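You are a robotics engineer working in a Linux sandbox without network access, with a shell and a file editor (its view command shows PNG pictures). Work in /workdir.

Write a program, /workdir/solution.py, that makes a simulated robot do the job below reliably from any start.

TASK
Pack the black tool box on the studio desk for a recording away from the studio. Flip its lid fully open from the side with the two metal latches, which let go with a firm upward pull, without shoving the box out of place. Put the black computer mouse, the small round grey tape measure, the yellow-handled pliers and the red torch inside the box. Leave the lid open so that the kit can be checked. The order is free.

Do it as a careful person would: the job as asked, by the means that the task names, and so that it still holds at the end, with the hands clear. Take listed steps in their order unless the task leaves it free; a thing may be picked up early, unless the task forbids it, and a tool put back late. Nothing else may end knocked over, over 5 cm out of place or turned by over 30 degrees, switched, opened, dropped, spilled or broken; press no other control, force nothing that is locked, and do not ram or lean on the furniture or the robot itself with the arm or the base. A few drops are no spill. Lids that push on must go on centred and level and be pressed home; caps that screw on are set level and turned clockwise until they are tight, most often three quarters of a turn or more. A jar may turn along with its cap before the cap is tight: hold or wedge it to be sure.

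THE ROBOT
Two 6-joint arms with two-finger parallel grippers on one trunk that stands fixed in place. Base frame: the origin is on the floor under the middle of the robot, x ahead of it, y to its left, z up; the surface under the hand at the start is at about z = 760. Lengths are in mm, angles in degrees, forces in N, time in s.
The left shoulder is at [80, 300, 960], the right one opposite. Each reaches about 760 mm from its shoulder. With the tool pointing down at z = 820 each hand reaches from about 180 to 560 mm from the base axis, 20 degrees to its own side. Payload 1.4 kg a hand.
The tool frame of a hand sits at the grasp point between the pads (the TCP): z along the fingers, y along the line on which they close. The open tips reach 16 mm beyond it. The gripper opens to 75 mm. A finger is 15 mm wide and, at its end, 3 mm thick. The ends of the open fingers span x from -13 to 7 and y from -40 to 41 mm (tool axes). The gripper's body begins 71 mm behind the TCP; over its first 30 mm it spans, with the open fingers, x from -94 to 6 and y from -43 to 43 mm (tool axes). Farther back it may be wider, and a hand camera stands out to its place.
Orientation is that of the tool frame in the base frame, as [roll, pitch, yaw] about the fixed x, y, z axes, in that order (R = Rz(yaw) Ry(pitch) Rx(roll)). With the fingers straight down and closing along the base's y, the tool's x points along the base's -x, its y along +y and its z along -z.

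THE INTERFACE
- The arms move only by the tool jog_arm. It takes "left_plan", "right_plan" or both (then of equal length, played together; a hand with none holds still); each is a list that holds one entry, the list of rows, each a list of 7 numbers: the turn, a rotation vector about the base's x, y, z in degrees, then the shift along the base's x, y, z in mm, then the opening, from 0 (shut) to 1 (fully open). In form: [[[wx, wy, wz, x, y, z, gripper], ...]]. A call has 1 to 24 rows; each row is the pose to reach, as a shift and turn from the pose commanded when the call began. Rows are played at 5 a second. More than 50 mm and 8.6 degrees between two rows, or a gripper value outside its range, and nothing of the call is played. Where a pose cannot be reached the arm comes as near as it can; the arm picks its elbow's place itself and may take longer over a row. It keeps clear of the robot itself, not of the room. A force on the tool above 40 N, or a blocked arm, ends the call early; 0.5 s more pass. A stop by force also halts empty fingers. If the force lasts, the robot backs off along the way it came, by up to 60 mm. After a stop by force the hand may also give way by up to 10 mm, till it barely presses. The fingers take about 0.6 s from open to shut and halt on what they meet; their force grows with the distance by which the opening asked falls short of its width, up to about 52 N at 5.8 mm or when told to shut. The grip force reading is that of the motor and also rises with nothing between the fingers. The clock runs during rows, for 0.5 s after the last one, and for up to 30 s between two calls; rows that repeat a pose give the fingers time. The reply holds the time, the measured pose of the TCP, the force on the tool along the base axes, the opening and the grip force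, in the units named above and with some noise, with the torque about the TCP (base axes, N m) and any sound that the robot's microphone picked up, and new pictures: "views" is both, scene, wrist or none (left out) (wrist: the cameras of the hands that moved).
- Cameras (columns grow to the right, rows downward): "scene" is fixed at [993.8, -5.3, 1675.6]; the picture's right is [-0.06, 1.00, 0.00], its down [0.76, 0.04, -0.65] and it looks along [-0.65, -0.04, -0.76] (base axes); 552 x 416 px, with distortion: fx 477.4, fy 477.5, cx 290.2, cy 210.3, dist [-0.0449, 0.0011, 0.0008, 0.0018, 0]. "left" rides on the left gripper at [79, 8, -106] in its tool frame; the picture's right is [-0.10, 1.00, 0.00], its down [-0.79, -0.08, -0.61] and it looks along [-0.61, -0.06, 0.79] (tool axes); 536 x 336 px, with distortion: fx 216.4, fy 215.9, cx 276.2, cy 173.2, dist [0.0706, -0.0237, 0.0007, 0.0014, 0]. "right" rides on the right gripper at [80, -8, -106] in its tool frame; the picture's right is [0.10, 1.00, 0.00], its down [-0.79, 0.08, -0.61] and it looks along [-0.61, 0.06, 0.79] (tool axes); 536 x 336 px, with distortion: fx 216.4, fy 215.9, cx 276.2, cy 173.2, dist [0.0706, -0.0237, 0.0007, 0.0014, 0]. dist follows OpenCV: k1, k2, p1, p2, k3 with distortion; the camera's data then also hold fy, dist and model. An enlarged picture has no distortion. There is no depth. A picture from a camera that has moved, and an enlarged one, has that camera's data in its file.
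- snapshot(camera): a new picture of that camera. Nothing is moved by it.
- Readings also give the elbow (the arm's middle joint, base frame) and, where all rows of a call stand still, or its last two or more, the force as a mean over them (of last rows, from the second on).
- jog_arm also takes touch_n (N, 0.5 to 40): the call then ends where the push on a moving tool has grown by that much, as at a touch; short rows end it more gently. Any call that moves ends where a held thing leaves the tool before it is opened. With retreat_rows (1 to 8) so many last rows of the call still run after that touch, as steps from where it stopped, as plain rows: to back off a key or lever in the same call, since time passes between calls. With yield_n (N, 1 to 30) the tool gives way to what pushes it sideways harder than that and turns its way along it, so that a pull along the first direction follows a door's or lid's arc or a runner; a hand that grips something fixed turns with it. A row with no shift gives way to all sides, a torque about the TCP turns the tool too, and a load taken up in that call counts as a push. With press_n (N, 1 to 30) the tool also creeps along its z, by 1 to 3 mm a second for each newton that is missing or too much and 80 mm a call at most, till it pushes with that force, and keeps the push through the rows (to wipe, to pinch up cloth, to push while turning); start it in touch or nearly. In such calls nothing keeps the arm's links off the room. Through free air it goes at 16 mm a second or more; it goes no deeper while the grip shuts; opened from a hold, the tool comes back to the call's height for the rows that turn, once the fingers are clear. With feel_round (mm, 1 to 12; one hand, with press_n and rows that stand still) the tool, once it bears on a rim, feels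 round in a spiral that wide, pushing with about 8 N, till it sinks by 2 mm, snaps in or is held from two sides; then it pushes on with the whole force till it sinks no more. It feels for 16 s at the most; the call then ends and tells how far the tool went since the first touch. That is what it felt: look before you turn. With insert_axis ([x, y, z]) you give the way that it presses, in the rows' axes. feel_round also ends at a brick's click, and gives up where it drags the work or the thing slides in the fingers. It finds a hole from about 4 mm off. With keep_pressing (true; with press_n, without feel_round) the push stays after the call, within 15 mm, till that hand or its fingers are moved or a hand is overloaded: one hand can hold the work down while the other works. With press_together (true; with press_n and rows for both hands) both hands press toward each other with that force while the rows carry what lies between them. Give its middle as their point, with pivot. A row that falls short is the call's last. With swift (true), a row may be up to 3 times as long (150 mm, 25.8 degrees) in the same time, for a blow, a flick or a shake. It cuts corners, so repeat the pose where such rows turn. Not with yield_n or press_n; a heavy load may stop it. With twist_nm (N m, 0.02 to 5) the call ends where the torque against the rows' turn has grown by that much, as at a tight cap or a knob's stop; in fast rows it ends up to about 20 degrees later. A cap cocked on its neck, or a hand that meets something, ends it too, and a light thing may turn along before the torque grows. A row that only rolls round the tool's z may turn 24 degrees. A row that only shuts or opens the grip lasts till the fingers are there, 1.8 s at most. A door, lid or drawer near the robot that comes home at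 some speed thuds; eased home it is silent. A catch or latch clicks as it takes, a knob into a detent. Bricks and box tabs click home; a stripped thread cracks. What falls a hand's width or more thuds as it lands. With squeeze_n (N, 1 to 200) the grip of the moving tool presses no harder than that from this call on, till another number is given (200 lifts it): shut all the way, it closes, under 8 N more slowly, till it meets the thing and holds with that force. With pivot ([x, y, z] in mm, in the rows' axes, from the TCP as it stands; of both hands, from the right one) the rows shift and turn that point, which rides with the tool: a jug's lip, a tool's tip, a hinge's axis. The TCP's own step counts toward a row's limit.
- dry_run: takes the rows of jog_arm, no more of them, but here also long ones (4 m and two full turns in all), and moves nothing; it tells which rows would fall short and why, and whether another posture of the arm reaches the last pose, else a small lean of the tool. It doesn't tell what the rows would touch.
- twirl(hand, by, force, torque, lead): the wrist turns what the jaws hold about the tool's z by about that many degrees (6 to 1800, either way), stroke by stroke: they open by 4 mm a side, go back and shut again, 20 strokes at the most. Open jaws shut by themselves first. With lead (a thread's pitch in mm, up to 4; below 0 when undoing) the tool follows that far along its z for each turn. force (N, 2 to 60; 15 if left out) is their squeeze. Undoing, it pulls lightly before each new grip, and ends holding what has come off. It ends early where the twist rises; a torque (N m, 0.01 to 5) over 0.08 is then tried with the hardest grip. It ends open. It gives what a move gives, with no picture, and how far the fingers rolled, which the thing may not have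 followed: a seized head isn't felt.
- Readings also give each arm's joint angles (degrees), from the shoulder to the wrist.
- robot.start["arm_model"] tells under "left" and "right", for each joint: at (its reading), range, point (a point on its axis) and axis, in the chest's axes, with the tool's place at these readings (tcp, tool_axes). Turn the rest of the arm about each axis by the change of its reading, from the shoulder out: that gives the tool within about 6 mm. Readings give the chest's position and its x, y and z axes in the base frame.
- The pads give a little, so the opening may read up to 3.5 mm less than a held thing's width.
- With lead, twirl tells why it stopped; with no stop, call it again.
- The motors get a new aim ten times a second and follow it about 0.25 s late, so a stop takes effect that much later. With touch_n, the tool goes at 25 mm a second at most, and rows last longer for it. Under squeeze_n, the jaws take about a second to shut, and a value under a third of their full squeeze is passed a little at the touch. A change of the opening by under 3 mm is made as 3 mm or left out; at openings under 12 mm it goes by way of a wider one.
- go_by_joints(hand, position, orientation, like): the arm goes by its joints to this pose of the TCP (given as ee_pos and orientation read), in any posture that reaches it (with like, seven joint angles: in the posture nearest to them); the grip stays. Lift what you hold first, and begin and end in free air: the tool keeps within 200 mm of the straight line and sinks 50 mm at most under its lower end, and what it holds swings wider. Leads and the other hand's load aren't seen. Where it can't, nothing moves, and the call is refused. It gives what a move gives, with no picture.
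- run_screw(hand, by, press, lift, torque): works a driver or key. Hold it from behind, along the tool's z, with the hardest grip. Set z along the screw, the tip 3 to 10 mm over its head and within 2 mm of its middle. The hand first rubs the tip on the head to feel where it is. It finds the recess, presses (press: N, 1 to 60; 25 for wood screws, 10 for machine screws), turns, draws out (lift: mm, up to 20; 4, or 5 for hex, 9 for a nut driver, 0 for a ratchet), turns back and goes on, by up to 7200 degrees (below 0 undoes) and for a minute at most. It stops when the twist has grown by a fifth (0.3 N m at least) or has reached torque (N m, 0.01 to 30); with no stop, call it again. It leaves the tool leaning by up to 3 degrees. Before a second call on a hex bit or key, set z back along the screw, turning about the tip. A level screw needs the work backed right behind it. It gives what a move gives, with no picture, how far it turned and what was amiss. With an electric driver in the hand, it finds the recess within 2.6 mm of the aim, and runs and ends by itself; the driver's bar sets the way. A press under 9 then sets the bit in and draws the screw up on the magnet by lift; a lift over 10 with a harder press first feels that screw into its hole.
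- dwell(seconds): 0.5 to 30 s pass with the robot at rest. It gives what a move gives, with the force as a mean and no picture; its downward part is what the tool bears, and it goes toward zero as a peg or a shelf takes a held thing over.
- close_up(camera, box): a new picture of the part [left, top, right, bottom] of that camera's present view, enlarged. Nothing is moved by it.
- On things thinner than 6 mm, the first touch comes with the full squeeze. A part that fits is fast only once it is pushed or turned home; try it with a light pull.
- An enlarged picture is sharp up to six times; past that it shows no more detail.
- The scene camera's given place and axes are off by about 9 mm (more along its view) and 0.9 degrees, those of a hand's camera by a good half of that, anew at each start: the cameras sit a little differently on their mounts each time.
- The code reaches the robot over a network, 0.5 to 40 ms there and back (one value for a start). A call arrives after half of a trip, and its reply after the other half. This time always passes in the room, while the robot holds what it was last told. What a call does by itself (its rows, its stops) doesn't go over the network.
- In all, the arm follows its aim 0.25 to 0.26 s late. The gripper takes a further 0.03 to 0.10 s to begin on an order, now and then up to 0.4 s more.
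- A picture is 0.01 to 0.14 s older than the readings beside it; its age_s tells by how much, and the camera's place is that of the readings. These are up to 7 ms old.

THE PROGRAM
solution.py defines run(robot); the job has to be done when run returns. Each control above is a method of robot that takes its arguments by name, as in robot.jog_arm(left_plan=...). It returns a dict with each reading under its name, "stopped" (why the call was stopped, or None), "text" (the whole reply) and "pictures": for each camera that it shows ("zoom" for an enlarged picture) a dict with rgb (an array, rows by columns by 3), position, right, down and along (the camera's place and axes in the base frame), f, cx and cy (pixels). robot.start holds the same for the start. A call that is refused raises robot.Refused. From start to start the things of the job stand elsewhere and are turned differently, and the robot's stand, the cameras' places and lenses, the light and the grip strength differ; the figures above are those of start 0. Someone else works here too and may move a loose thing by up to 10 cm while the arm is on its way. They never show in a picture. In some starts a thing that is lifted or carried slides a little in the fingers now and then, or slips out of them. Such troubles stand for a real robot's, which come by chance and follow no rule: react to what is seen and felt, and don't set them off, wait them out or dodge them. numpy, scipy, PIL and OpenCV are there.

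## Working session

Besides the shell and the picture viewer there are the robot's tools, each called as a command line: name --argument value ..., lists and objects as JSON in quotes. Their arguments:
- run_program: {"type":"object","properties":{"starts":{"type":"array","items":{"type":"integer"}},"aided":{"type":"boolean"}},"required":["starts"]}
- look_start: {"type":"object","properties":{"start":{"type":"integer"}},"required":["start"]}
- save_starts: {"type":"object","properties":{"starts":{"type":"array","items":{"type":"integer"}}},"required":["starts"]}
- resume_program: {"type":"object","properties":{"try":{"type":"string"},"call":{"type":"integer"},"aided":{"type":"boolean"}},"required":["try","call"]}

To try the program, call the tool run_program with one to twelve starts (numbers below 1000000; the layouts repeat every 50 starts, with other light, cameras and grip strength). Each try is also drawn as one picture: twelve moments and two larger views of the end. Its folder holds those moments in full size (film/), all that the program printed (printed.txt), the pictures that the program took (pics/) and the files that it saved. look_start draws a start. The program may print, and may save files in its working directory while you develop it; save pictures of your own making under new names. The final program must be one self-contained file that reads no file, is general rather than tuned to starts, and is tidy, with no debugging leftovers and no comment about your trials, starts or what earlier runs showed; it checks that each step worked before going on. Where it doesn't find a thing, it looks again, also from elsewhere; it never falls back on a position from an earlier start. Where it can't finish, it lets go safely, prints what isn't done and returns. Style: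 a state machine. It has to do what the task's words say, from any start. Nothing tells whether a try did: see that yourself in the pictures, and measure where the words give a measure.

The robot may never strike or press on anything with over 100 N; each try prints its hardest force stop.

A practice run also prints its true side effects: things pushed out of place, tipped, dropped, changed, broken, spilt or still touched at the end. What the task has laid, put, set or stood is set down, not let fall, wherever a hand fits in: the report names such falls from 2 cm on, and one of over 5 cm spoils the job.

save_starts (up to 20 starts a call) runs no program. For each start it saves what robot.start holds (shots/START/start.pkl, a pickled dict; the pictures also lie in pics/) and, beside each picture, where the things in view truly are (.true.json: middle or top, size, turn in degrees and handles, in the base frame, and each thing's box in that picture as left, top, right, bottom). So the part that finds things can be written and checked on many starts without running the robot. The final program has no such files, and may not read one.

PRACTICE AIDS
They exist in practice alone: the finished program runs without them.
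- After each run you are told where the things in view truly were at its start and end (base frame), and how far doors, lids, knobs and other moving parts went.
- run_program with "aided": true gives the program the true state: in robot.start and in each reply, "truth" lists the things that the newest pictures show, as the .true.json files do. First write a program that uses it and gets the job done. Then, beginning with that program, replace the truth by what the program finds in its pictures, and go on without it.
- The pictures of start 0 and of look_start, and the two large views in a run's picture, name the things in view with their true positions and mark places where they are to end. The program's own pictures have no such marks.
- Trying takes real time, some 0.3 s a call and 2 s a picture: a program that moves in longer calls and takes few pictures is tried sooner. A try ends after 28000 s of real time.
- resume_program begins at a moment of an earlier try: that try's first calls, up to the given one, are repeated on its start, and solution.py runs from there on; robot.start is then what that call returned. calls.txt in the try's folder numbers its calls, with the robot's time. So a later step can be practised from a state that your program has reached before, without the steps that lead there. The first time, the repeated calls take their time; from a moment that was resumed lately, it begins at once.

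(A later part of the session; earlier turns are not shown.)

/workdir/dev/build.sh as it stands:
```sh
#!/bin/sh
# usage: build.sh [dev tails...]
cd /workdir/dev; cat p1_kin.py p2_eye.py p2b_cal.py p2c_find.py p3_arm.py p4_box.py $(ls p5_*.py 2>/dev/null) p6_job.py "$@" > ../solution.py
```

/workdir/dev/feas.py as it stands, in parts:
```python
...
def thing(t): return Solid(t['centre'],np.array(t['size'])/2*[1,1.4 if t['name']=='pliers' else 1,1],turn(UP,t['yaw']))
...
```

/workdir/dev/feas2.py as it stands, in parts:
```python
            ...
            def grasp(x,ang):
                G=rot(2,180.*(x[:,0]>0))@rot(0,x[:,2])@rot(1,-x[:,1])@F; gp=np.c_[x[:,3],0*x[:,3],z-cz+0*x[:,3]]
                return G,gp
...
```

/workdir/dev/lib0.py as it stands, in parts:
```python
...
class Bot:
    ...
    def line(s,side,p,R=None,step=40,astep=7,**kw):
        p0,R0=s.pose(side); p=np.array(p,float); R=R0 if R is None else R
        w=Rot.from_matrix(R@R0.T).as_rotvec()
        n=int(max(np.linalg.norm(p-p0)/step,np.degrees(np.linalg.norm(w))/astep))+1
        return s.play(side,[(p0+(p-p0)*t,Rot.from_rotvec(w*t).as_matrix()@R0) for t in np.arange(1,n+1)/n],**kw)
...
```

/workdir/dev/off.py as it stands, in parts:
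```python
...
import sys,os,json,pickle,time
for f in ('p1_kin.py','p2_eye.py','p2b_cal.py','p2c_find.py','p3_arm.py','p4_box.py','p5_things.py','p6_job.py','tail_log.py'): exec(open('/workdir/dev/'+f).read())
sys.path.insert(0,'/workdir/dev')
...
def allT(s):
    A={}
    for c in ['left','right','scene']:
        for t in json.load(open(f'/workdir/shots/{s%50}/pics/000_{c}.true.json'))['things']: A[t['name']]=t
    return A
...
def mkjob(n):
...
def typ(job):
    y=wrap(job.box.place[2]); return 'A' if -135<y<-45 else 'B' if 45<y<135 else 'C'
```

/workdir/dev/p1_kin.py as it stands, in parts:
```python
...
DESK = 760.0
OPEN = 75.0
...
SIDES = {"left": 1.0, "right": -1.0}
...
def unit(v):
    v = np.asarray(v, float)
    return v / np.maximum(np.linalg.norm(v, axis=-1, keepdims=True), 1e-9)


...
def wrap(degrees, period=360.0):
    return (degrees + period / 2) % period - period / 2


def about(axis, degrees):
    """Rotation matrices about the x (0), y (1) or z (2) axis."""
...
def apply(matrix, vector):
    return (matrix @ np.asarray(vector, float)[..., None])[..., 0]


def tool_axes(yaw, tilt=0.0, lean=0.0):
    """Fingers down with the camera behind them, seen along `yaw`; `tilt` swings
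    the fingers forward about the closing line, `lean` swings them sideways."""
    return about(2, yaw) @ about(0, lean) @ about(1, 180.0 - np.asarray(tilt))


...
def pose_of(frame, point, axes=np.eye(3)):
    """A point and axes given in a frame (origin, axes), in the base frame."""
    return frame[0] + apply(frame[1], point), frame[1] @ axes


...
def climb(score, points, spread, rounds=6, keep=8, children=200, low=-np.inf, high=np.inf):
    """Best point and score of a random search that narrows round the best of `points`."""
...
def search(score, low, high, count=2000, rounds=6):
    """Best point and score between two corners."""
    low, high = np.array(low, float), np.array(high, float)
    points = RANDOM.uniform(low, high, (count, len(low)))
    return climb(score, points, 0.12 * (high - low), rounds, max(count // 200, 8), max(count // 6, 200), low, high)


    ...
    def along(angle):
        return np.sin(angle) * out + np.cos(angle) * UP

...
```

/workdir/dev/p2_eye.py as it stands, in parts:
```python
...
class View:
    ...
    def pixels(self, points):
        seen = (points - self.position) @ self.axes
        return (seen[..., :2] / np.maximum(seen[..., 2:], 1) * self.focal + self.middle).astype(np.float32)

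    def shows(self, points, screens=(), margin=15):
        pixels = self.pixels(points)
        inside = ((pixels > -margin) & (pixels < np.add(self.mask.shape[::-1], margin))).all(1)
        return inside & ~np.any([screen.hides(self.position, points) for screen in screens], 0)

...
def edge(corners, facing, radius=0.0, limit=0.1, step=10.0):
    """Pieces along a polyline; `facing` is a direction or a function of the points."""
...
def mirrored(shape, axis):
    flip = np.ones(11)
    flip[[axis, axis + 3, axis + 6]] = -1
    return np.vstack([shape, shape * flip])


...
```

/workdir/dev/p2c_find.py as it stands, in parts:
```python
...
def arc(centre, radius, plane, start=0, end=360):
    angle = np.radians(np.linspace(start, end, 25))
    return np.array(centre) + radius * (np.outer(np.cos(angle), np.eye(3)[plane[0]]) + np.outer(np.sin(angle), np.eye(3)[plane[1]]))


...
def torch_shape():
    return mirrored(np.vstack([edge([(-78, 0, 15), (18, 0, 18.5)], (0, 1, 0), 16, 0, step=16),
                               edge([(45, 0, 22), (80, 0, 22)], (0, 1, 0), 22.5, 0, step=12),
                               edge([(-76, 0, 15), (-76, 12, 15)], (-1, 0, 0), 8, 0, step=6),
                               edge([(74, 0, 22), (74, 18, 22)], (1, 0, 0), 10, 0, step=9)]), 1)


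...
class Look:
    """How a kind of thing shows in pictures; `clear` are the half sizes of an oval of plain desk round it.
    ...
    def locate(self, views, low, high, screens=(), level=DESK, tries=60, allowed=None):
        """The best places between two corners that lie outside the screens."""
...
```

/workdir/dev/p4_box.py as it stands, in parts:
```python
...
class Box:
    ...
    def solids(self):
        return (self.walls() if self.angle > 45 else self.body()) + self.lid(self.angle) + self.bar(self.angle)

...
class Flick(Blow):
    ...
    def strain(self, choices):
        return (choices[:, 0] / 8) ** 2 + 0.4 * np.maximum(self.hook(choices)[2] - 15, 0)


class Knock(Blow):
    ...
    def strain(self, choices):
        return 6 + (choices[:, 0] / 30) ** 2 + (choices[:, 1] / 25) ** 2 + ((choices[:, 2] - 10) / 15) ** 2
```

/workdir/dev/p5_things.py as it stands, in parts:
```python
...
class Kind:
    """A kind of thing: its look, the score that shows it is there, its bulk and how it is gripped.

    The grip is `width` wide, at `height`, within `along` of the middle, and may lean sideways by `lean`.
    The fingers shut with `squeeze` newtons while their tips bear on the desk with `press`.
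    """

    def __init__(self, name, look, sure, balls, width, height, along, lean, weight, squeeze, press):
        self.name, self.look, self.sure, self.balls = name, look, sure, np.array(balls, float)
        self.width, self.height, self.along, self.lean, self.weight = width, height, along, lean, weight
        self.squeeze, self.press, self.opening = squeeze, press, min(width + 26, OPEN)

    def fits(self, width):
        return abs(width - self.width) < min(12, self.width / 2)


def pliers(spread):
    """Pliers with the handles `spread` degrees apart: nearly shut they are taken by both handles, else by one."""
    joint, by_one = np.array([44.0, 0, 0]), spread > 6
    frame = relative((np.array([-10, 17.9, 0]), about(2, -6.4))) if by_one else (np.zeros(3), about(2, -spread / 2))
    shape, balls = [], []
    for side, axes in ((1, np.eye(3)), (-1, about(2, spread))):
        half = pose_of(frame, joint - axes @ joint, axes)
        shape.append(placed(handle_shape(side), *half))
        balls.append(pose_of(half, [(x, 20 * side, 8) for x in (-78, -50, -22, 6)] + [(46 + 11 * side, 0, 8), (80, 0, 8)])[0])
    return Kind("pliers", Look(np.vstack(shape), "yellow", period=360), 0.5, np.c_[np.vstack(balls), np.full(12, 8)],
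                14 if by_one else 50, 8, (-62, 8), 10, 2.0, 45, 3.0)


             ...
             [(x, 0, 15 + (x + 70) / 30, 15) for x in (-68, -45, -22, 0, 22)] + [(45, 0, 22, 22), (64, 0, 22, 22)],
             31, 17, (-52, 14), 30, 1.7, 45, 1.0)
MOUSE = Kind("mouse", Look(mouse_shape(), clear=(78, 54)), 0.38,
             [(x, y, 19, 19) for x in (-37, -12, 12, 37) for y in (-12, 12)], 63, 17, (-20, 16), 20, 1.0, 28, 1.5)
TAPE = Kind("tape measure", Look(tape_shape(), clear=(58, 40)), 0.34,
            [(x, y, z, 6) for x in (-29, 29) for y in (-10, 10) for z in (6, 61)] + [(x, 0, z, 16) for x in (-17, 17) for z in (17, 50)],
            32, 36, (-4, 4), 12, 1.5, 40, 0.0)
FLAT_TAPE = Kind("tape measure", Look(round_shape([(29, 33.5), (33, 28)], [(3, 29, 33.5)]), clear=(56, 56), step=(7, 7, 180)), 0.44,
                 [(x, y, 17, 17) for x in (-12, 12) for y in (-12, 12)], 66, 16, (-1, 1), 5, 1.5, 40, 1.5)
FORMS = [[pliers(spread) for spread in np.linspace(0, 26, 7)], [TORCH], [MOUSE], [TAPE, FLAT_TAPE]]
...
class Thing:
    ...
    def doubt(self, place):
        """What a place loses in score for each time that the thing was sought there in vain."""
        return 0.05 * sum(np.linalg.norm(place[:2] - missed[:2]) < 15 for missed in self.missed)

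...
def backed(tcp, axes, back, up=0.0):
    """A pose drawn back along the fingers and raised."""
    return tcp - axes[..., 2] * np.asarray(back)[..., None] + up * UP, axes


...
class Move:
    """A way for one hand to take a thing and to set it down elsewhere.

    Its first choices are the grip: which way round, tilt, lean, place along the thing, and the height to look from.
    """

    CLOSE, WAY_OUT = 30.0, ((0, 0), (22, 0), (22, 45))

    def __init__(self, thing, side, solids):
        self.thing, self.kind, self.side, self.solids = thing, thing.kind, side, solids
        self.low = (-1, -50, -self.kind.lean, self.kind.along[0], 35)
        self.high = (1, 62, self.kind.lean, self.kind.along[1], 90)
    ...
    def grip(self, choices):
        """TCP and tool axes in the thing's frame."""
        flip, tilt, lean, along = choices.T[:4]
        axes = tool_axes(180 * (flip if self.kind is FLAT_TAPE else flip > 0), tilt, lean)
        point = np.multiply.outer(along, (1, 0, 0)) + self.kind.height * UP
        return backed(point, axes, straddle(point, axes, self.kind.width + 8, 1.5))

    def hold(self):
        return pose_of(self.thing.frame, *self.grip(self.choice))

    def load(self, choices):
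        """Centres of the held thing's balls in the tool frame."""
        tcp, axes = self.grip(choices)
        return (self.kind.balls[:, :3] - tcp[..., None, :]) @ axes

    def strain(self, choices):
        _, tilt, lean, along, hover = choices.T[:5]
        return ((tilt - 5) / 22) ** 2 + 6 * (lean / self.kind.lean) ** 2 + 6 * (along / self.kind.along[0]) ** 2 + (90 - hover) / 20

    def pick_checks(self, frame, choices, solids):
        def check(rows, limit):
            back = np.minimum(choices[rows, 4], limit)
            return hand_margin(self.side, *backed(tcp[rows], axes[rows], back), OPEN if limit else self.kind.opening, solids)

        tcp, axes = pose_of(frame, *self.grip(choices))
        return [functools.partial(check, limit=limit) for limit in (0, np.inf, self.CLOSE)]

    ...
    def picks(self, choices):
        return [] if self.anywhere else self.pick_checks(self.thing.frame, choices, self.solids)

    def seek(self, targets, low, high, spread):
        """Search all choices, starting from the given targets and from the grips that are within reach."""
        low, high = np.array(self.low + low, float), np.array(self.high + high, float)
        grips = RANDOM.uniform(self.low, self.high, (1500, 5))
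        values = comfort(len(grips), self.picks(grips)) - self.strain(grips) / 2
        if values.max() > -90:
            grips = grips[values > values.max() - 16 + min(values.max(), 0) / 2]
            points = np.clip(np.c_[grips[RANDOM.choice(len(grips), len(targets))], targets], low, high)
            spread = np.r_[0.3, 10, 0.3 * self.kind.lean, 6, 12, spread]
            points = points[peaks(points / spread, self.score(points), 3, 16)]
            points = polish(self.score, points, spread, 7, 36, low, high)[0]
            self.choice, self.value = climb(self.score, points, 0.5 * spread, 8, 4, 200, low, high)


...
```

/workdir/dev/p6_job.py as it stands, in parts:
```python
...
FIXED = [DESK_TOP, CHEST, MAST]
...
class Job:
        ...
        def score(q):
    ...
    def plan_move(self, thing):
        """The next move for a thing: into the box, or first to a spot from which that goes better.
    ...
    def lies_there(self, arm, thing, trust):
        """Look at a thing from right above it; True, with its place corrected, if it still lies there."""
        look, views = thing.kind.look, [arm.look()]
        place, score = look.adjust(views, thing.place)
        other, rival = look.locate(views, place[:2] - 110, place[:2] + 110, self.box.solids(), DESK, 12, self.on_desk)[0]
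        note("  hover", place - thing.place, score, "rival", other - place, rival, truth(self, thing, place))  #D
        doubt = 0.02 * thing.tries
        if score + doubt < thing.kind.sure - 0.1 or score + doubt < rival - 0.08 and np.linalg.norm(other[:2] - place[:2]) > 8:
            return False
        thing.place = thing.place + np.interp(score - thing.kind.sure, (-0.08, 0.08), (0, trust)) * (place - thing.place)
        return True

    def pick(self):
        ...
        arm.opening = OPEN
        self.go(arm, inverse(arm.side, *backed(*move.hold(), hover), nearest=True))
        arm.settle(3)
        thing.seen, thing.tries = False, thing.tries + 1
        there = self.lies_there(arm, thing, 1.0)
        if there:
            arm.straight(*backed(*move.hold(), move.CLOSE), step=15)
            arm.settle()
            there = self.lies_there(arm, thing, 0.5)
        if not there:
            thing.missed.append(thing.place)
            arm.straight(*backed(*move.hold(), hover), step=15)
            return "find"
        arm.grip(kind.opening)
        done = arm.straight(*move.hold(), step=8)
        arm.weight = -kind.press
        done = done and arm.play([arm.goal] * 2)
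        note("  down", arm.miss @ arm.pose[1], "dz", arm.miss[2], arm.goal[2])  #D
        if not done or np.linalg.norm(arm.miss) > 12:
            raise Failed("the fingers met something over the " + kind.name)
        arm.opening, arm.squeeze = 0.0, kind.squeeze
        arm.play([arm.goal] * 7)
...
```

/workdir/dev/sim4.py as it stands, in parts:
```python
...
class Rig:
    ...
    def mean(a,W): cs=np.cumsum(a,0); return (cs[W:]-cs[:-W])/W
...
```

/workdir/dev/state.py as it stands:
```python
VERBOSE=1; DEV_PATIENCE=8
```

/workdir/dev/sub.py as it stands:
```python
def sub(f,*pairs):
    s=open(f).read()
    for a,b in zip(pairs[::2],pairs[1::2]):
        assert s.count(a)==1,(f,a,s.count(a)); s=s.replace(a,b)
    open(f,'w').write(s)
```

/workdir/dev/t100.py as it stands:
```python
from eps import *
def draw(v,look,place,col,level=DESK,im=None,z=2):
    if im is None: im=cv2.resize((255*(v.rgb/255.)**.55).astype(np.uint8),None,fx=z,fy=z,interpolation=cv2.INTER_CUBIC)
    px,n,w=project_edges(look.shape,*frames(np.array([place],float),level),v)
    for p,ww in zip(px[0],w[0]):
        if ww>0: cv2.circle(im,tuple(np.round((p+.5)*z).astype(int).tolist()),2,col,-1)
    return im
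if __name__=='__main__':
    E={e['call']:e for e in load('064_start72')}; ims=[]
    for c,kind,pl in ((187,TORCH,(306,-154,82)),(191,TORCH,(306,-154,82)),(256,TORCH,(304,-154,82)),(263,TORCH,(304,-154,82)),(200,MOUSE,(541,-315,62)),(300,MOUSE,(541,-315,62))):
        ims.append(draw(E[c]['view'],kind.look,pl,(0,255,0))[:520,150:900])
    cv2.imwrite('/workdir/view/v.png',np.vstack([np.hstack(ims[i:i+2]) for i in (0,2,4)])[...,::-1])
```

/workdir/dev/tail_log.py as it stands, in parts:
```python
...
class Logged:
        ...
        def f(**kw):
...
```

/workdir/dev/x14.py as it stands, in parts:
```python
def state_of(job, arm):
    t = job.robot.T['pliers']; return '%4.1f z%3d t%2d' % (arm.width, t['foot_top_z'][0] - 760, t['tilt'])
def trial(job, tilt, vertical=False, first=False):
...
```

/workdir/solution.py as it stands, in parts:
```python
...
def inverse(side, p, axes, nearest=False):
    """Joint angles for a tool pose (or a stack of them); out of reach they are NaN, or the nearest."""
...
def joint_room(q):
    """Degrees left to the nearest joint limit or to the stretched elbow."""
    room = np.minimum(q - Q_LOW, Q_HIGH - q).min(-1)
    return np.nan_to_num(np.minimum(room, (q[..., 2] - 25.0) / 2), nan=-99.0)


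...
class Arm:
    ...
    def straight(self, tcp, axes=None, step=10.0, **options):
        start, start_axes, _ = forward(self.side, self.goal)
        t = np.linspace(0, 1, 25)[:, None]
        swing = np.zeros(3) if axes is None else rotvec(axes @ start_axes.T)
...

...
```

View /workdir/view/v.png

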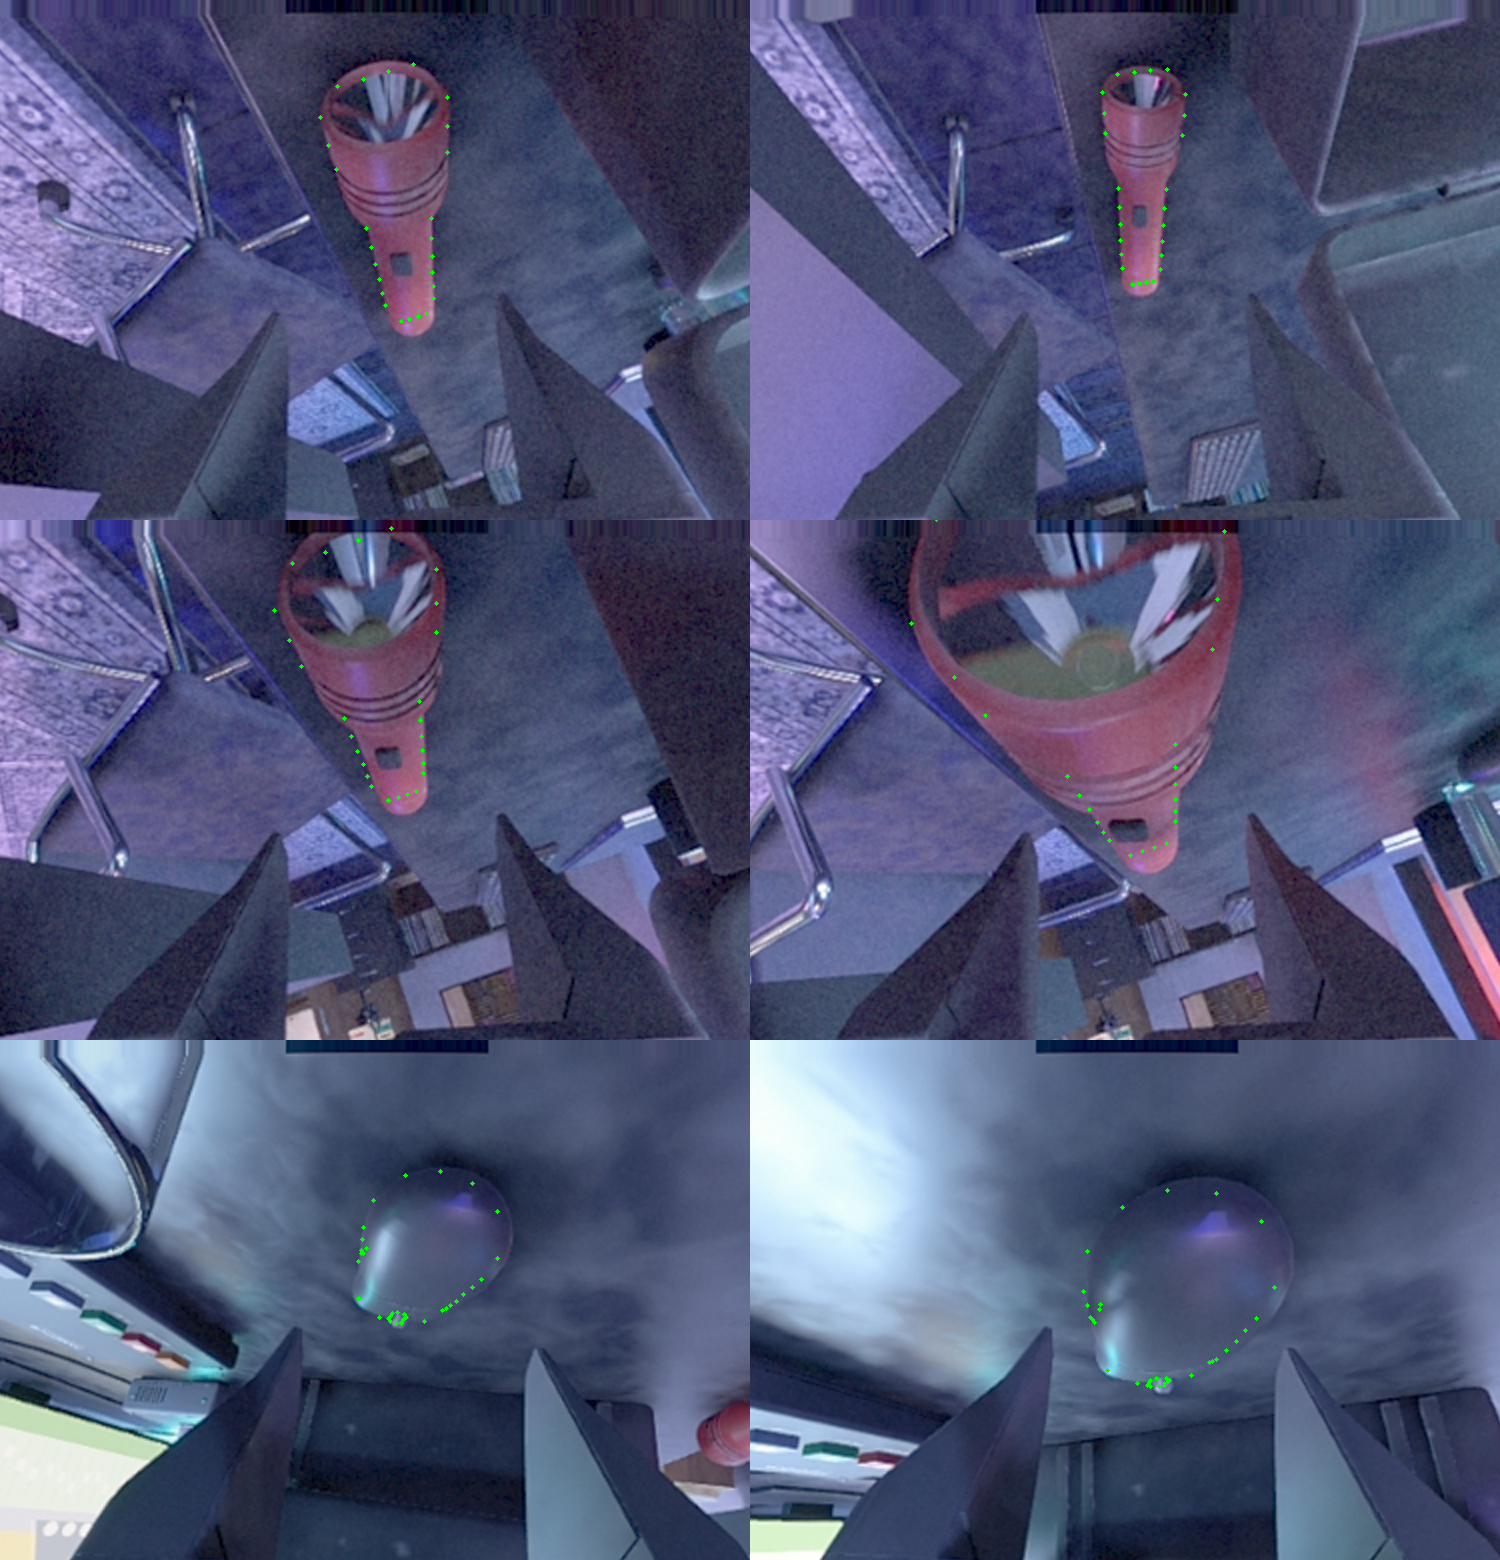

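```bash
cd /workdir/dev; export OMP_NUM_THREADS=1 OPENBLAS_NUM_THREADS=1; cat /tmp/s2.txt | tail -n +14 | cut -c1-170; cat > t101.py <<'E'
from t100 import *
def ring(x,z,r,s,rnd=2.0,lim=0.6,step=12):
    hub=np.array([x,0,z]); return edge(arc(hub-(s*rnd,0,0),r-rnd,(2,1),0,150),lambda p:unit((p-hub)*[0,1,1])+[s,0,0],rnd,lim,step=step)
def new(tail=-83,head=83,rt=15,inner=True):
    P=[edge([(-78, 0, 15), (18, 0, 18.5)], (0, 1, 0), 16, 0, step=16),edge([(45, 0, 22), (80, 0, 22)], (0, 1, 0), 22.5, 0, step=12),ring(tail,15,rt,-1,step=8),ring(head,22,22.5,1)]
    if inner: P.append(edge(arc((head,0,22),20,(2,1),0,90),(1,0,0),limit=0.3,step=12))
    return mirrored(np.vstack(P),1)
if __name__=='__main__':
    print([ (k,v) for k,v in allT(22)['torch'].items() if k in('size','foot_top_z')])
    V=[]
    for run in ('064_start72','064_start85','063_start20','060_start20'):
        for e in load(run):
            J=e['job']; th=J.thing
            if th is None or th.kind.name!='torch' or e['state'] not in('pick','find'): continue
            T=e['T']['torch']; V.append((run,e['call'],e['view'],np.array([*T['centre'][:2],T['yaw']]),th.place))
    for run,c,v,tr,pl in V:
        o=''
        for sh in (torch_shape(),new(),new(inner=False),new(-85,84),new(-81,82)):
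            L=Look(sh,'red'); p,s=L.locate([v],tr[:2]-60,tr[:2]+60,(),DESK,12)[0]; d=(p-tr); a=d[:2]@about(2,tr[2])[:2,:2]
            o+=' | %5.1f %5.1f %4.0f %.2f'%(*a,wrap(d[2]),s)
        print(run[-2:],c,o,flush=True)
E
python3 t101.py
```

```text
 1 A [F 7 12 lid9] pl:r21 m18 f0 s0 | to:r21 m18 f1 s29 | mo:r16 m18 f14 s18 | ta:l20 m16 f0 s1 |   84s
 2 A [F 15 2 lid14] pl:r21 m18 f5 s14 | to:r22 m17 f5 s39 | mo:r12 m15 f19 s14 | ta:l16 m16 f0 s0 |   92s
 4 A [F 14 -1 lid15] pl:r23 m18 f0 s0 | to:l23 m18 f0 s5 | mo:r18 m18 f14 s5 | ta'''''':l-61 m-1> | ta'''''':l23 m18 f1 s7 |   367s
 6 A [F 15 0 lid15] pl:r23 m18 f2 s5 | to:l17 m13 f1 s7 | mo:r12 m12 f13 s9 | ta:l3 m6> | ta:r18 m15 f8 s19 |   142s
[('size', [167.0, 44.0, 44.0]), ('foot_top_z', [760.0, 804.0])]
72 187  | -29.9  -1.0    0 0.59 |  -9.1  -0.8   -1 0.52 | -15.2  -0.6    0 0.55 |  -9.9  -1.1   -0 0.54 |  -8.0  -0.8   -1 0.50
72 191  | -21.6  -0.8   -0 0.61 | -10.3  -0.5    1 0.57 |  -9.4  -0.4    0 0.59 | -11.2  -0.4    0 0.57 |  -9.4  -0.4    0 0.56
72 193  |  -4.2   3.4    0 0.59 |  -0.7   2.9   -1 0.59 |  -0.7   2.9   -0 0.63 |  -0.1   2.9   -0 0.59 |  -1.8   2.9   -0 0.59
72 256  | -40.5   0.3    1 0.51 | -13.3   0.1    1 0.47 | -23.1  -0.0    0 0.48 | -24.2  -0.3    0 0.39 | -12.1   0.3    1 0.44
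72 263  | -47.4   0.7   -1 0.41 | -37.5 -49.7  -43 0.29 | -17.1 -42.6  175 0.25 |   1.7 -43.7  175 0.23 | -36.3 -49.2  -44 0.25
85 189  |  -5.7  -1.4   -0 0.57 |  -4.0  -1.3   -0 0.59 |  -3.8  -1.3   -0 0.62 |  -4.7  -1.3   -0 0.57 |   9.4  -1.1   -0 0.42
85 193  |  -9.4  -2.7    0 0.48 |  -2.2  -2.4   -0 0.57 |  -2.4  -2.4   -0 0.61 |  -3.3  -2.5   -0 0.56 |  -1.5  -2.4   -0 0.54
20 218  |  -3.2   6.5    1 0.40 |  -9.0   6.9    1 0.46 |  -7.3   6.4    1 0.48 | -10.1   6.8    1 0.46 |  -7.8   6.5    1 0.47
20 221  | -19.0   5.4    1 0.49 |  -7.0   5.8    1 0.47 |  -7.5   5.7    1 0.50 |  -6.5   5.8    1 0.48 | -10.9   5.9    2 0.45
20 222  | -18.1   5.6    1 0.54 |  -8.8   5.8    1 0.49 |  -6.7   5.7    1 0.51 |  -9.7   5.7    1 0.48 |  -8.1   5.7    1 0.49
20 226  | -19.7   6.0    1 0.47 |  -7.6   6.6    2 0.47 |  -7.5   6.5    2 0.50 |  -7.3   6.4    1 0.47 |  -8.2   6.6    2 0.46
```

```bash
cd /workdir/dev; export OMP_NUM_THREADS=1 OPENBLAS_NUM_THREADS=1; cat > t102.py <<'E'
from t101 import *
def shape(p):
    zt,zh,rb,rh,xt,xh,rt,rnd,rb2=p; z=lambda x: zt+(zh-zt)*(x+83)/166
    return mirrored(np.vstack([edge([(-78,0,z(-78)),(-30,0,z(-30))],(0,1,0),rb,0,step=16),edge([(-30,0,z(-30)),(18,0,z(18))],(0,1,0),rb2,0,step=16),edge([(45,0,z(45)),(80,0,z(80))],(0,1,0),rh,0,step=12),ring(xt,zt,rt,-1,rnd,step=8),ring(xh,zh,rh,1)]),1)
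G=[]
for run in ('064_start72','064_start85','063_start20','057_start4','061_start16'):
    g=[];tr=None
    for e in load(run):
        T=e['T'].get('torch'); 
        if T is None or T['foot_top_z'][0]>761 or T['tilt']>3: continue
        t=np.array([*T['centre'][:2],T['yaw']]); v=e['view']
        if tr is None: tr=t
        P=np.append(t[:2],782); 
        if abs(t-tr).max()<2 and np.linalg.norm(v.position-P)<430 and v.shows(P[None],e['job'].box.solids(),-30)[0] and v.mask[tuple(v.pixels(P[None])[0,::-1].astype(int))]: g.append(v)
    print(run,len(g),tr)
    if len(g)>1: G.append((g,tr))
p=np.array([20,22,16,22.5,-83,83,15,2,16.]); poses=[Look(shape(p),'red').locate(g,t[:2]-40,t[:2]+40,(),DESK,12)[0][0] for g,t in G]
def val(p,poses,sig):
    L=Look(shape(p),'red'); return np.mean([np.mean([L.score([v],q[None],sig,tidy=0)[0] for v in g]) for (g,_),q in zip(G,poses)])
for it,sig in enumerate((1.2,1.2,.6,.6,.6)):
    p,v=climb(lambda X:np.array([val(x,poses,sig) for x in X]),p[None],np.array([1.5,1,.8,.8,1.5,1.5,1,1,.8]),3,4,25,(10,18,12,18,-90,76,10,.5,12),(26,26,20,26,-76,90,20,9,20))
    L=Look(shape(p),'red'); poses=[climb(lambda x:np.mean([L.score([v],x,sig,tidy=0) for v in g],0),q[None],(2,2,.5),4,4,60)[0] for (g,_),q in zip(G,poses)]
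    print(p,round(v,3),[np.round((q-t)[:2]@about(2,t[2])[:2,:2],1).tolist() for q,(_,t) in zip(poses,G)],flush=True)
for (g,t),q in zip(G,poses):
    for v in g:
        o=''
        for sh in (torch_shape(),shape(p)):
            r,s=Look(sh,'red').locate([v],q[:2]-50,q[:2]+50,(),DESK,12)[0]; d=r-q; o+=' | %5.1f %5.1f %4.0f %.2f'%(*(d[:2]@about(2,q[2])[:2,:2]),wrap(d[2]),s)
        print(o)
E
time python3 t102.py
```

```text
064_start72 8 [ 306. -151.   82.]
064_start85 2 [290.  42.  50.]
063_start20 2 [396. -13. -87.]
057_start4 0 [ 260. -228.   77.]
061_start16 0 [ 298. -154. -164.]
[ 19.2  22.   16.1  22.5 -82.1  83.   14.3   1.5  16. ] 0.525 [[-8.2, 0.4], [-2.6, -2.4], [-6.5, 5.1]]
[ 18.3  21.8  16.   22.5 -82.1  82.   14.2   1.7  16. ] 0.538 [[-7.8, 0.5], [-2.0, -2.3], [-6.6, 5.3]]
[ 18.3  21.9  15.3  22.5 -82.1  81.8  15.9   3.5  16.1] 0.51 [[-7.2, 0.4], [-1.5, -2.4], [-6.4, 5.3]]
[ 18.   21.8  15.6  22.5 -80.5  81.6  16.1   1.6  16.4] 0.517 [[-6.7, 0.5], [-1.4, -2.3], [-6.2, 5.4]]
[ 17.3  21.8  16.1  22.5 -81.6  81.6  16.3   2.4  16.2] 0.519 [[-6.7, 0.4], [-1.4, -2.3], [-6.4, 5.7]]
 | -10.9   0.2   -0 0.55 |  -2.4   0.3    0 0.57
 | -15.6   0.3    0 0.42 |  -4.9   0.5    1 0.47
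 | -23.5  -1.6    1 0.59 |  -0.2  -1.1    0 0.60
 | -14.9  -1.3   -0 0.61 |  -0.9  -0.8    0 0.61
 |   2.9   2.9    1 0.59 |   5.8   2.4    0 0.62
 |  -0.8   0.8    2 0.49 |   1.5  -2.3    2 0.49
 | -33.8  -0.4    1 0.51 |  -6.2  -0.2    1 0.53
 | -41.2   0.2   -0 0.41 | -27.6 -50.8  -45 0.27
 |  -4.3   0.9   -0 0.57 |  -1.0   0.7   -0 0.62
 |   4.3  -0.1   -0 0.45 |   0.5  -0.3   -0 0.59
 | -12.0   1.1   -1 0.50 |   2.2   0.3   -0 0.49
 |   0.4   0.0   -1 0.47 |  18.8   0.1   -0 0.38
real	0m3.686s
user	0m3.566s
sys	0m0.094s
```

```bash
cd /workdir/dev; export OMP_NUM_THREADS=1 OPENBLAS_NUM_THREADS=1; pkill -f t45.py; tail -n +18 /tmp/s2.txt | cut -c1-170
python3 - <<'E'
from sub import sub
sub('p2c_find.py','''    return mirrored(np.vstack([edge([(-78, 0, 15), (18, 0, 18.5)], (0, 1, 0), 16, 0, step=16),
                               edge([(45, 0, 22), (80, 0, 22)], (0, 1, 0), 22.5, 0, step=12),
                               edge([(-76, 0, 15), (-76, 12, 15)], (-1, 0, 0), 8, 0, step=6),
                               edge([(74, 0, 22), (74, 18, 22)], (1, 0, 0), 10, 0, step=9)]), 1)
''','''    def end(hub, radius):
        return edge(arc(hub, radius, (2, 1), 0, 150), lambda p: unit(p - hub) + (np.sign(hub[0]), 0, 0), 2.2, 0.6, step=0.58 * radius)

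    return mirrored(np.vstack([edge([(-78, 0, 17.4), (18, 0, 20)], (0, 1, 0), 16.1, 0, step=16), end((-79.3, 0, 17.3), 14),
                               edge([(45, 0, 20.8), (80, 0, 21.7)], (0, 1, 0), 22.5, 0, step=12), end((79.5, 0, 21.8), 20.4)]), 1)
''')
sub('p5_things.py','''    The grip is `width` wide, at `height`, within `along` of the middle, and may lean sideways by `lean`.
''','''    The grip is `width` wide, at `height`, within `along` of the middle; it may lean sideways by `lean` and be askew by `skew`.
''','''width, height, along, lean, weight, squeeze, press):''','''width, height, along, lean, skew, weight, squeeze, press):''',
'''self.width, self.height, self.along, self.lean, self.weight = width, height, along, lean, weight
        self.squeeze, self.press, self.opening = squeeze, press, min(width + 26, OPEN)''','''self.width, self.height, self.along, self.lean, self.skew = width, height, along, lean, skew
        self.weight, self.squeeze, self.press, self.opening = weight, squeeze, press, min(width + 20 + 0.6 * skew, OPEN)''',
'14 if by_one else 50, 8, (-62, 8), 10, 2.0, 45, 3.0)','14 if by_one else 50, 8, (-62, 8), 10, 10, 2.0, 45, 3.0)',
'31, 17, (-52, 14), 30, 1.7, 45, 1.0)','31, 17, (-52, 14), 30, 18, 1.7, 45, 1.0)',
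'(-20, 16), 20, 1.0, 28, 1.5)','(-20, 16), 20, 8, 1.0, 28, 1.5)',
'32, 36, (-4, 4), 12, 1.5, 40, 0.0)','32, 36, (-4, 4), 12, 35, 1.5, 40, 0.0)',
'66, 16, (-1, 1), 5, 1.5, 40, 1.5)','66, 16, (-1, 1), 5, 90, 1.5, 40, 1.5)',
'''    Its first choices are the grip: which way round, tilt, lean, place along the thing, and the height to look from.''',
'''    Its first choices are the grip: which way round and how far askew, tilt, lean, place along the thing, and the height to look from.''',
'''        axes = tool_axes(180 * (flip if self.kind is FLAT_TAPE else flip > 0), tilt, lean)
''','''        axes = tool_axes(180 * (flip > 0), tilt, lean)
''',
'''    def hold(self):
        return pose_of(self.thing.frame, *self.grip(self.choice))
''','''    def grasp(self, frame, choices):
        """Where the fingers shut on the thing in a frame; if they are askew, that turns it into line."""
        (tcp, axes), point = self.grip(choices), np.multiply.outer(choices[..., 3], (1, 0, 0))
        askew = about(2, self.kind.skew * (2 * abs(choices[..., 0]) - 1))
        return pose_of(frame, point + apply(askew, tcp - point), askew @ axes)

    def hold(self):
        return self.grasp(self.thing.frame, self.choice)
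''',
'''        _, tilt, lean, along, hover = choices.T[:5]
        return ((tilt - 5) / 22) ** 2 + 6 * (lean / self.kind.lean) ** 2 + 6 * (along / self.kind.along[0]) ** 2 + (90 - hover) / 20
''','''        flip, tilt, lean, along, hover = choices.T[:5]
        awkward = (2 * abs(flip) - 1) ** 2 + (lean / self.kind.lean) ** 2 + (along / self.kind.along[0]) ** 2
        return 6 * awkward + ((tilt - 5) / 22) ** 2 + (90 - hover) / 20
''',
'''        tcp, axes = pose_of(frame, *self.grip(choices))
        return [functools''','''        tcp, axes = self.grasp(frame, choices)
        return [functools''',
'np.r_[0.3, 10, 0.3 * self.kind.lean','np.r_[0.2, 10, 0.3 * self.kind.lean')
sub('p6_job.py','doubt = 0.02 * thing.tries\n','doubt = 0.02 * thing.tries + 1.5 * thing.doubt(place)\n')
E
cat > t103.py <<'E'
from off import *
import off; off.VERBOSE=0
for a in sys.argv[1:]:
    n,k=a.split(':'); job=mkjob(int(n)); th=[t for t in job.things if t.kind.name[:2]==k][0]
    for t in job.things:
        if t is not th: t.place=np.array([2000.,0,0])
    job.box.angle=105*(typ(job)!='B' or k=='mo')
    for i in range(2):
        m,v,loss=job.plan_move(th); print(a,type(m).__name__,m.side,m.choice,round(v),round(m.value),'loss',round(loss),m.early,flush=True)
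E
(python3 t103.py 25:pl 4:ta 6:ta > /tmp/a.txt 2>&1 &) ; python3 t103.py 44:ta 33:ta 20:mo; sleep 20; cat /tmp/a.txt
```

```text
 8 A [F 12 7 lid12] pl:r22 m18 f0 s2 | to:l21 m18 f3 s19 | mo:r18 m17 f10 s18 | ta:l20 m17 f5 s9 |   76s
44:ta Staging left [  0.5  23.   -5.7   3.1  35.3 410.1 -84.1  90.7] -19 -25 loss 43 False
44:ta Staging left [   0.5   22.6   -5.     3.8   37.9  334.8  -94.1 -141.1] -21 -26 loss 45 False
33:ta Staging left [  -0.    14.9    2.1    0.1   84.6  348.2 -103.5   22.4] 11 11 loss 11 True
33:ta Staging left [ -0.   13.5   2.8   0.3  89.4 268.9 -29.7 -84.8] 11 12 loss 11 True
20:mo Staging right [  -0.7   25.    18.9    0.5   90.   516.4 -201.8  -66.8] -11 12 loss 8 False
20:mo Packing right [  -0.6   31.    19.3    4.8   56.  -116.9   -5.8   66.4   75.6   43.7  -16.4] -12 -12 loss 8 False
25:pl Staging right [  -0.   -39.8   10.     8.    88.5  297.8 -175.1   -7.3] -40 -45 loss 63 False
25:pl Staging right [  -0.   -40.2   10.     8.    89.6  336.1 -255.9 -103.5] -40 -45 loss 63 False
4:ta Packing right [ 0.1 21.6 -0.2 -0.2 90.   6.3 -8.6 15.  63.8 21.4 -0.4] 16 16 loss 0 False
4:ta Packing right [  0.1  23.6  -1.4   0.2  90.  -29.2  -2.4   0.   74.1  23.4  -2.5] 16 16 loss 0 False
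6:ta Packing left [  0.2  22.2   2.4  -0.1  90.  102.4 -17.5   1.1 -87.9  21.6   2.1] 20 20 loss 0 False
6:ta Packing left [  0.2  22.5   1.8   0.2  88.1  91.3  18.2   4.1 -70.   22.5   5.2] 20 20 loss 0 False
```

```bash
cd /workdir/dev; export OMP_NUM_THREADS=1 OPENBLAS_NUM_THREADS=1; cat > t104.py <<'E'
from off import *
import off; off.VERBOSE=0
def best(n,k,**kw):
    job=mkjob(n); th=[t for t in job.things if t.kind.name[:2]==k][0]; th.kind=copy.copy(th.kind); th.kind.__dict__.update(kw)
    job.box.angle=105; o=''
    for side in SIDES:
        m=Move(th,side,FIXED+job.box.solids())
        def sc(x): return np.min([c(np.arange(len(x))) for c in m.picks(x)],0)-m.strain(x)/10
        c,v=search(sc,m.low,m.high,4000,7); o+=' | %s %s %.1f'%(side,c,np.min([f(np.arange(1)) for f in m.picks(c[None])]))
    print(n,k,kw,o,flush=True)
for kw in ({},{'height':50},{'lean':25},{'skew':45}): best(44,'ta',**kw)
for kw in ({},{'lean':16},{'skew':25},{'along':(-62,45)},{'lean':25}): best(25,'pl',**kw)
E
python3 t104.py; grep -n "CHEST" *.py | head -5; python3 -c "
import json
for t in json.load(open('/workdir/shots/25/pics/000_scene.true.json'))['things']:
    if t['name']=='pliers': print(t)"
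```

```text
44 ta {}  | left [ 0.5 22.7 -5.4  3.7 38. ] 2.1 | right [ 0.3 24.4  6.5  2.3 54.5] 0.3
44 ta {'height': 50}  | left [-0.4 11.7 12.  -1.3 90. ] 4.5 | right [-0.3 11.7 12.  -2.1 78.5] 4.4
44 ta {'lean': 25}  | left [  0.5  21.7 -18.9   2.9  72.5] 2.6 | right [ 0.3 26.5  7.8 -1.6 50.7] 0.4
44 ta {'skew': 45}  | left [ 0.5 22.6 -5.9  3.7 38.1] 2.1 | right [ 0.3 26.2  7.8 -1.  51.1] 0.4
25 pl {}  | left [  0.   52.2 -10.    8.   70.3] 0.3 | right [ -0.  -40.1  10.    8.   90. ] 1.1
25 pl {'lean': 16}  | left [  0.   50.4 -16.    8.   86.9] 7.7 | right [ -0.  -35.4  16.    8.   86.6] 8.0
25 pl {'skew': 25}  | left [  0.   49.7 -10.    8.   67.7] 6.6 | right [  1.  -35.9 -10.    7.8  68.4] 9.4
25 pl {'along': (-62, 45)}  | left [  0.   51.2 -10.   45.   85.5] 2.2 | right [ -0.  -39.4  10.   43.2  87.5] 2.3
25 pl {'lean': 25}  | left [  0.   49.9 -25.    8.   69.7] 12.6 | right [-1.  40.3 25.   8.  79.9] 10.5
feas.py:26:            oth=[thing(T[m]) for m in G if m!=n]+dis+[CHEST]; res=''
feas.py:35:            P=np.c_[pl[:,:2],0*pl[:,0]]@B.T+[c[0],c[1],z+4]; W=boxsol(c,yaw,105,True)+dis+[CHEST]; best=0
feas2.py:29:    tum=np.array(T['tumbler']['centre']); dis=[Solid(tum,(0,0,10),radius=45),Solid(tum+[30,-120,0],(0,0,5),radius=55),Solid(tum+[100,900,60],(0,0,75),radius=35),CHEST]
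final_058.py:231:CHEST = Solid([50, 0, 835], [128, 445, 40])
final_058.py:1378:FIXED = [DESK_TOP, CHEST, MAST]
{'name': 'pliers', 'centre': [216.0, -258.0, 768.0], 'size': [173.0, 40.0, 16.0], 'yaw': 88.0, 'tilt': 1, 'foot_top_z': [758.0, 777.0], 'handles': [[207.0, -298.0, 767.0]], 'box': [264, 335, 308, 381]}
```

View /workdir/shots/25/pics/000_scene.png

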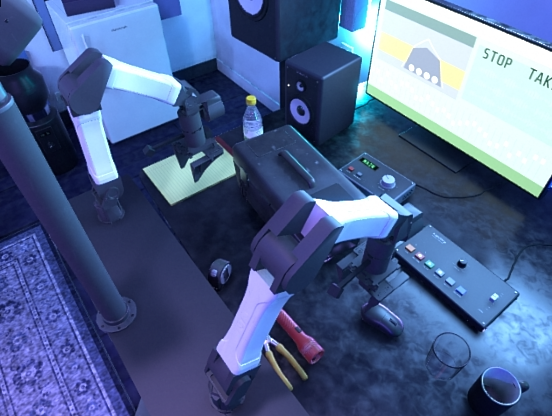

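```bash
cd /workdir/dev; export OMP_NUM_THREADS=1 OPENBLAS_NUM_THREADS=1
python3 - <<'E'
from sub import sub
sub('p5_things.py','(-62, 8), 10, 10, 2.0, 45, 3.0)','(-62, 8), 10, 22, 2.0, 45, 3.0)',
'32, 36, (-4, 4), 12, 35,','32, 46, (-4, 4), 12, 35,',
'''        awkward = (2 * abs(flip) - 1) ** 2 + (lean''','''        awkward = abs(2 * abs(flip) - 1) + (lean''',
'min(width + 20 + 0.6 * skew, OPEN)','min(width + 20 + 0.5 * skew, OPEN)')
sub('p6_job.py','''            there = self.lies_there(arm, thing, 0.5)
        if not there:
            thing.missed.append(thing.place)
            arm.straight(*backed(*move.hold(), hover), step=15)
            return "find"
''','''            there = self.lies_there(arm, thing, 0.5)
        if not there or joint_room(inverse(arm.side, *move.hold())) < -3:
            thing.missed += [] if there else [thing.place]
            arm.straight(*backed(*move.hold(), hover), step=15)
            return "find"
''')
E
python3 t103.py 25:pl 44:ta 4:ta;  ./build.sh state.py tail_log.py; python3 -m py_compile ../solution.py
```

```text
25:pl Packing right [ -0.  -34.7   8.    8.   89.5 -19.2 -31.5  23.3 -74.9 -35.1   8.4] 0 0 loss 23 False
25:pl Staging right [ -0.  -34.7   8.    8.   90.  240.2 -85.4 -64.1] -1 -6 loss 24 False
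44:ta Staging right [   0.3   23.     8.5    2.1   35.   345.8  -75.6 -186.8] -5 -9 loss 29 False
44:ta Staging right [   0.3   22.4    8.     3.1   47.7  243.1 -127.5  -93.8] -6 -10 loss 30 False
4:ta Packing right [  0.1  21.3  -1.5  -0.4  90.  -15.1   0.2  24.5  69.3  21.4  -3.9] 18 18 loss 0 False
4:ta Packing right [  0.1  19.7  -0.6   0.1  89.8 -21.7 -25.6  34.9  76.2  19.9  -1.4] 19 19 loss 0 False
```

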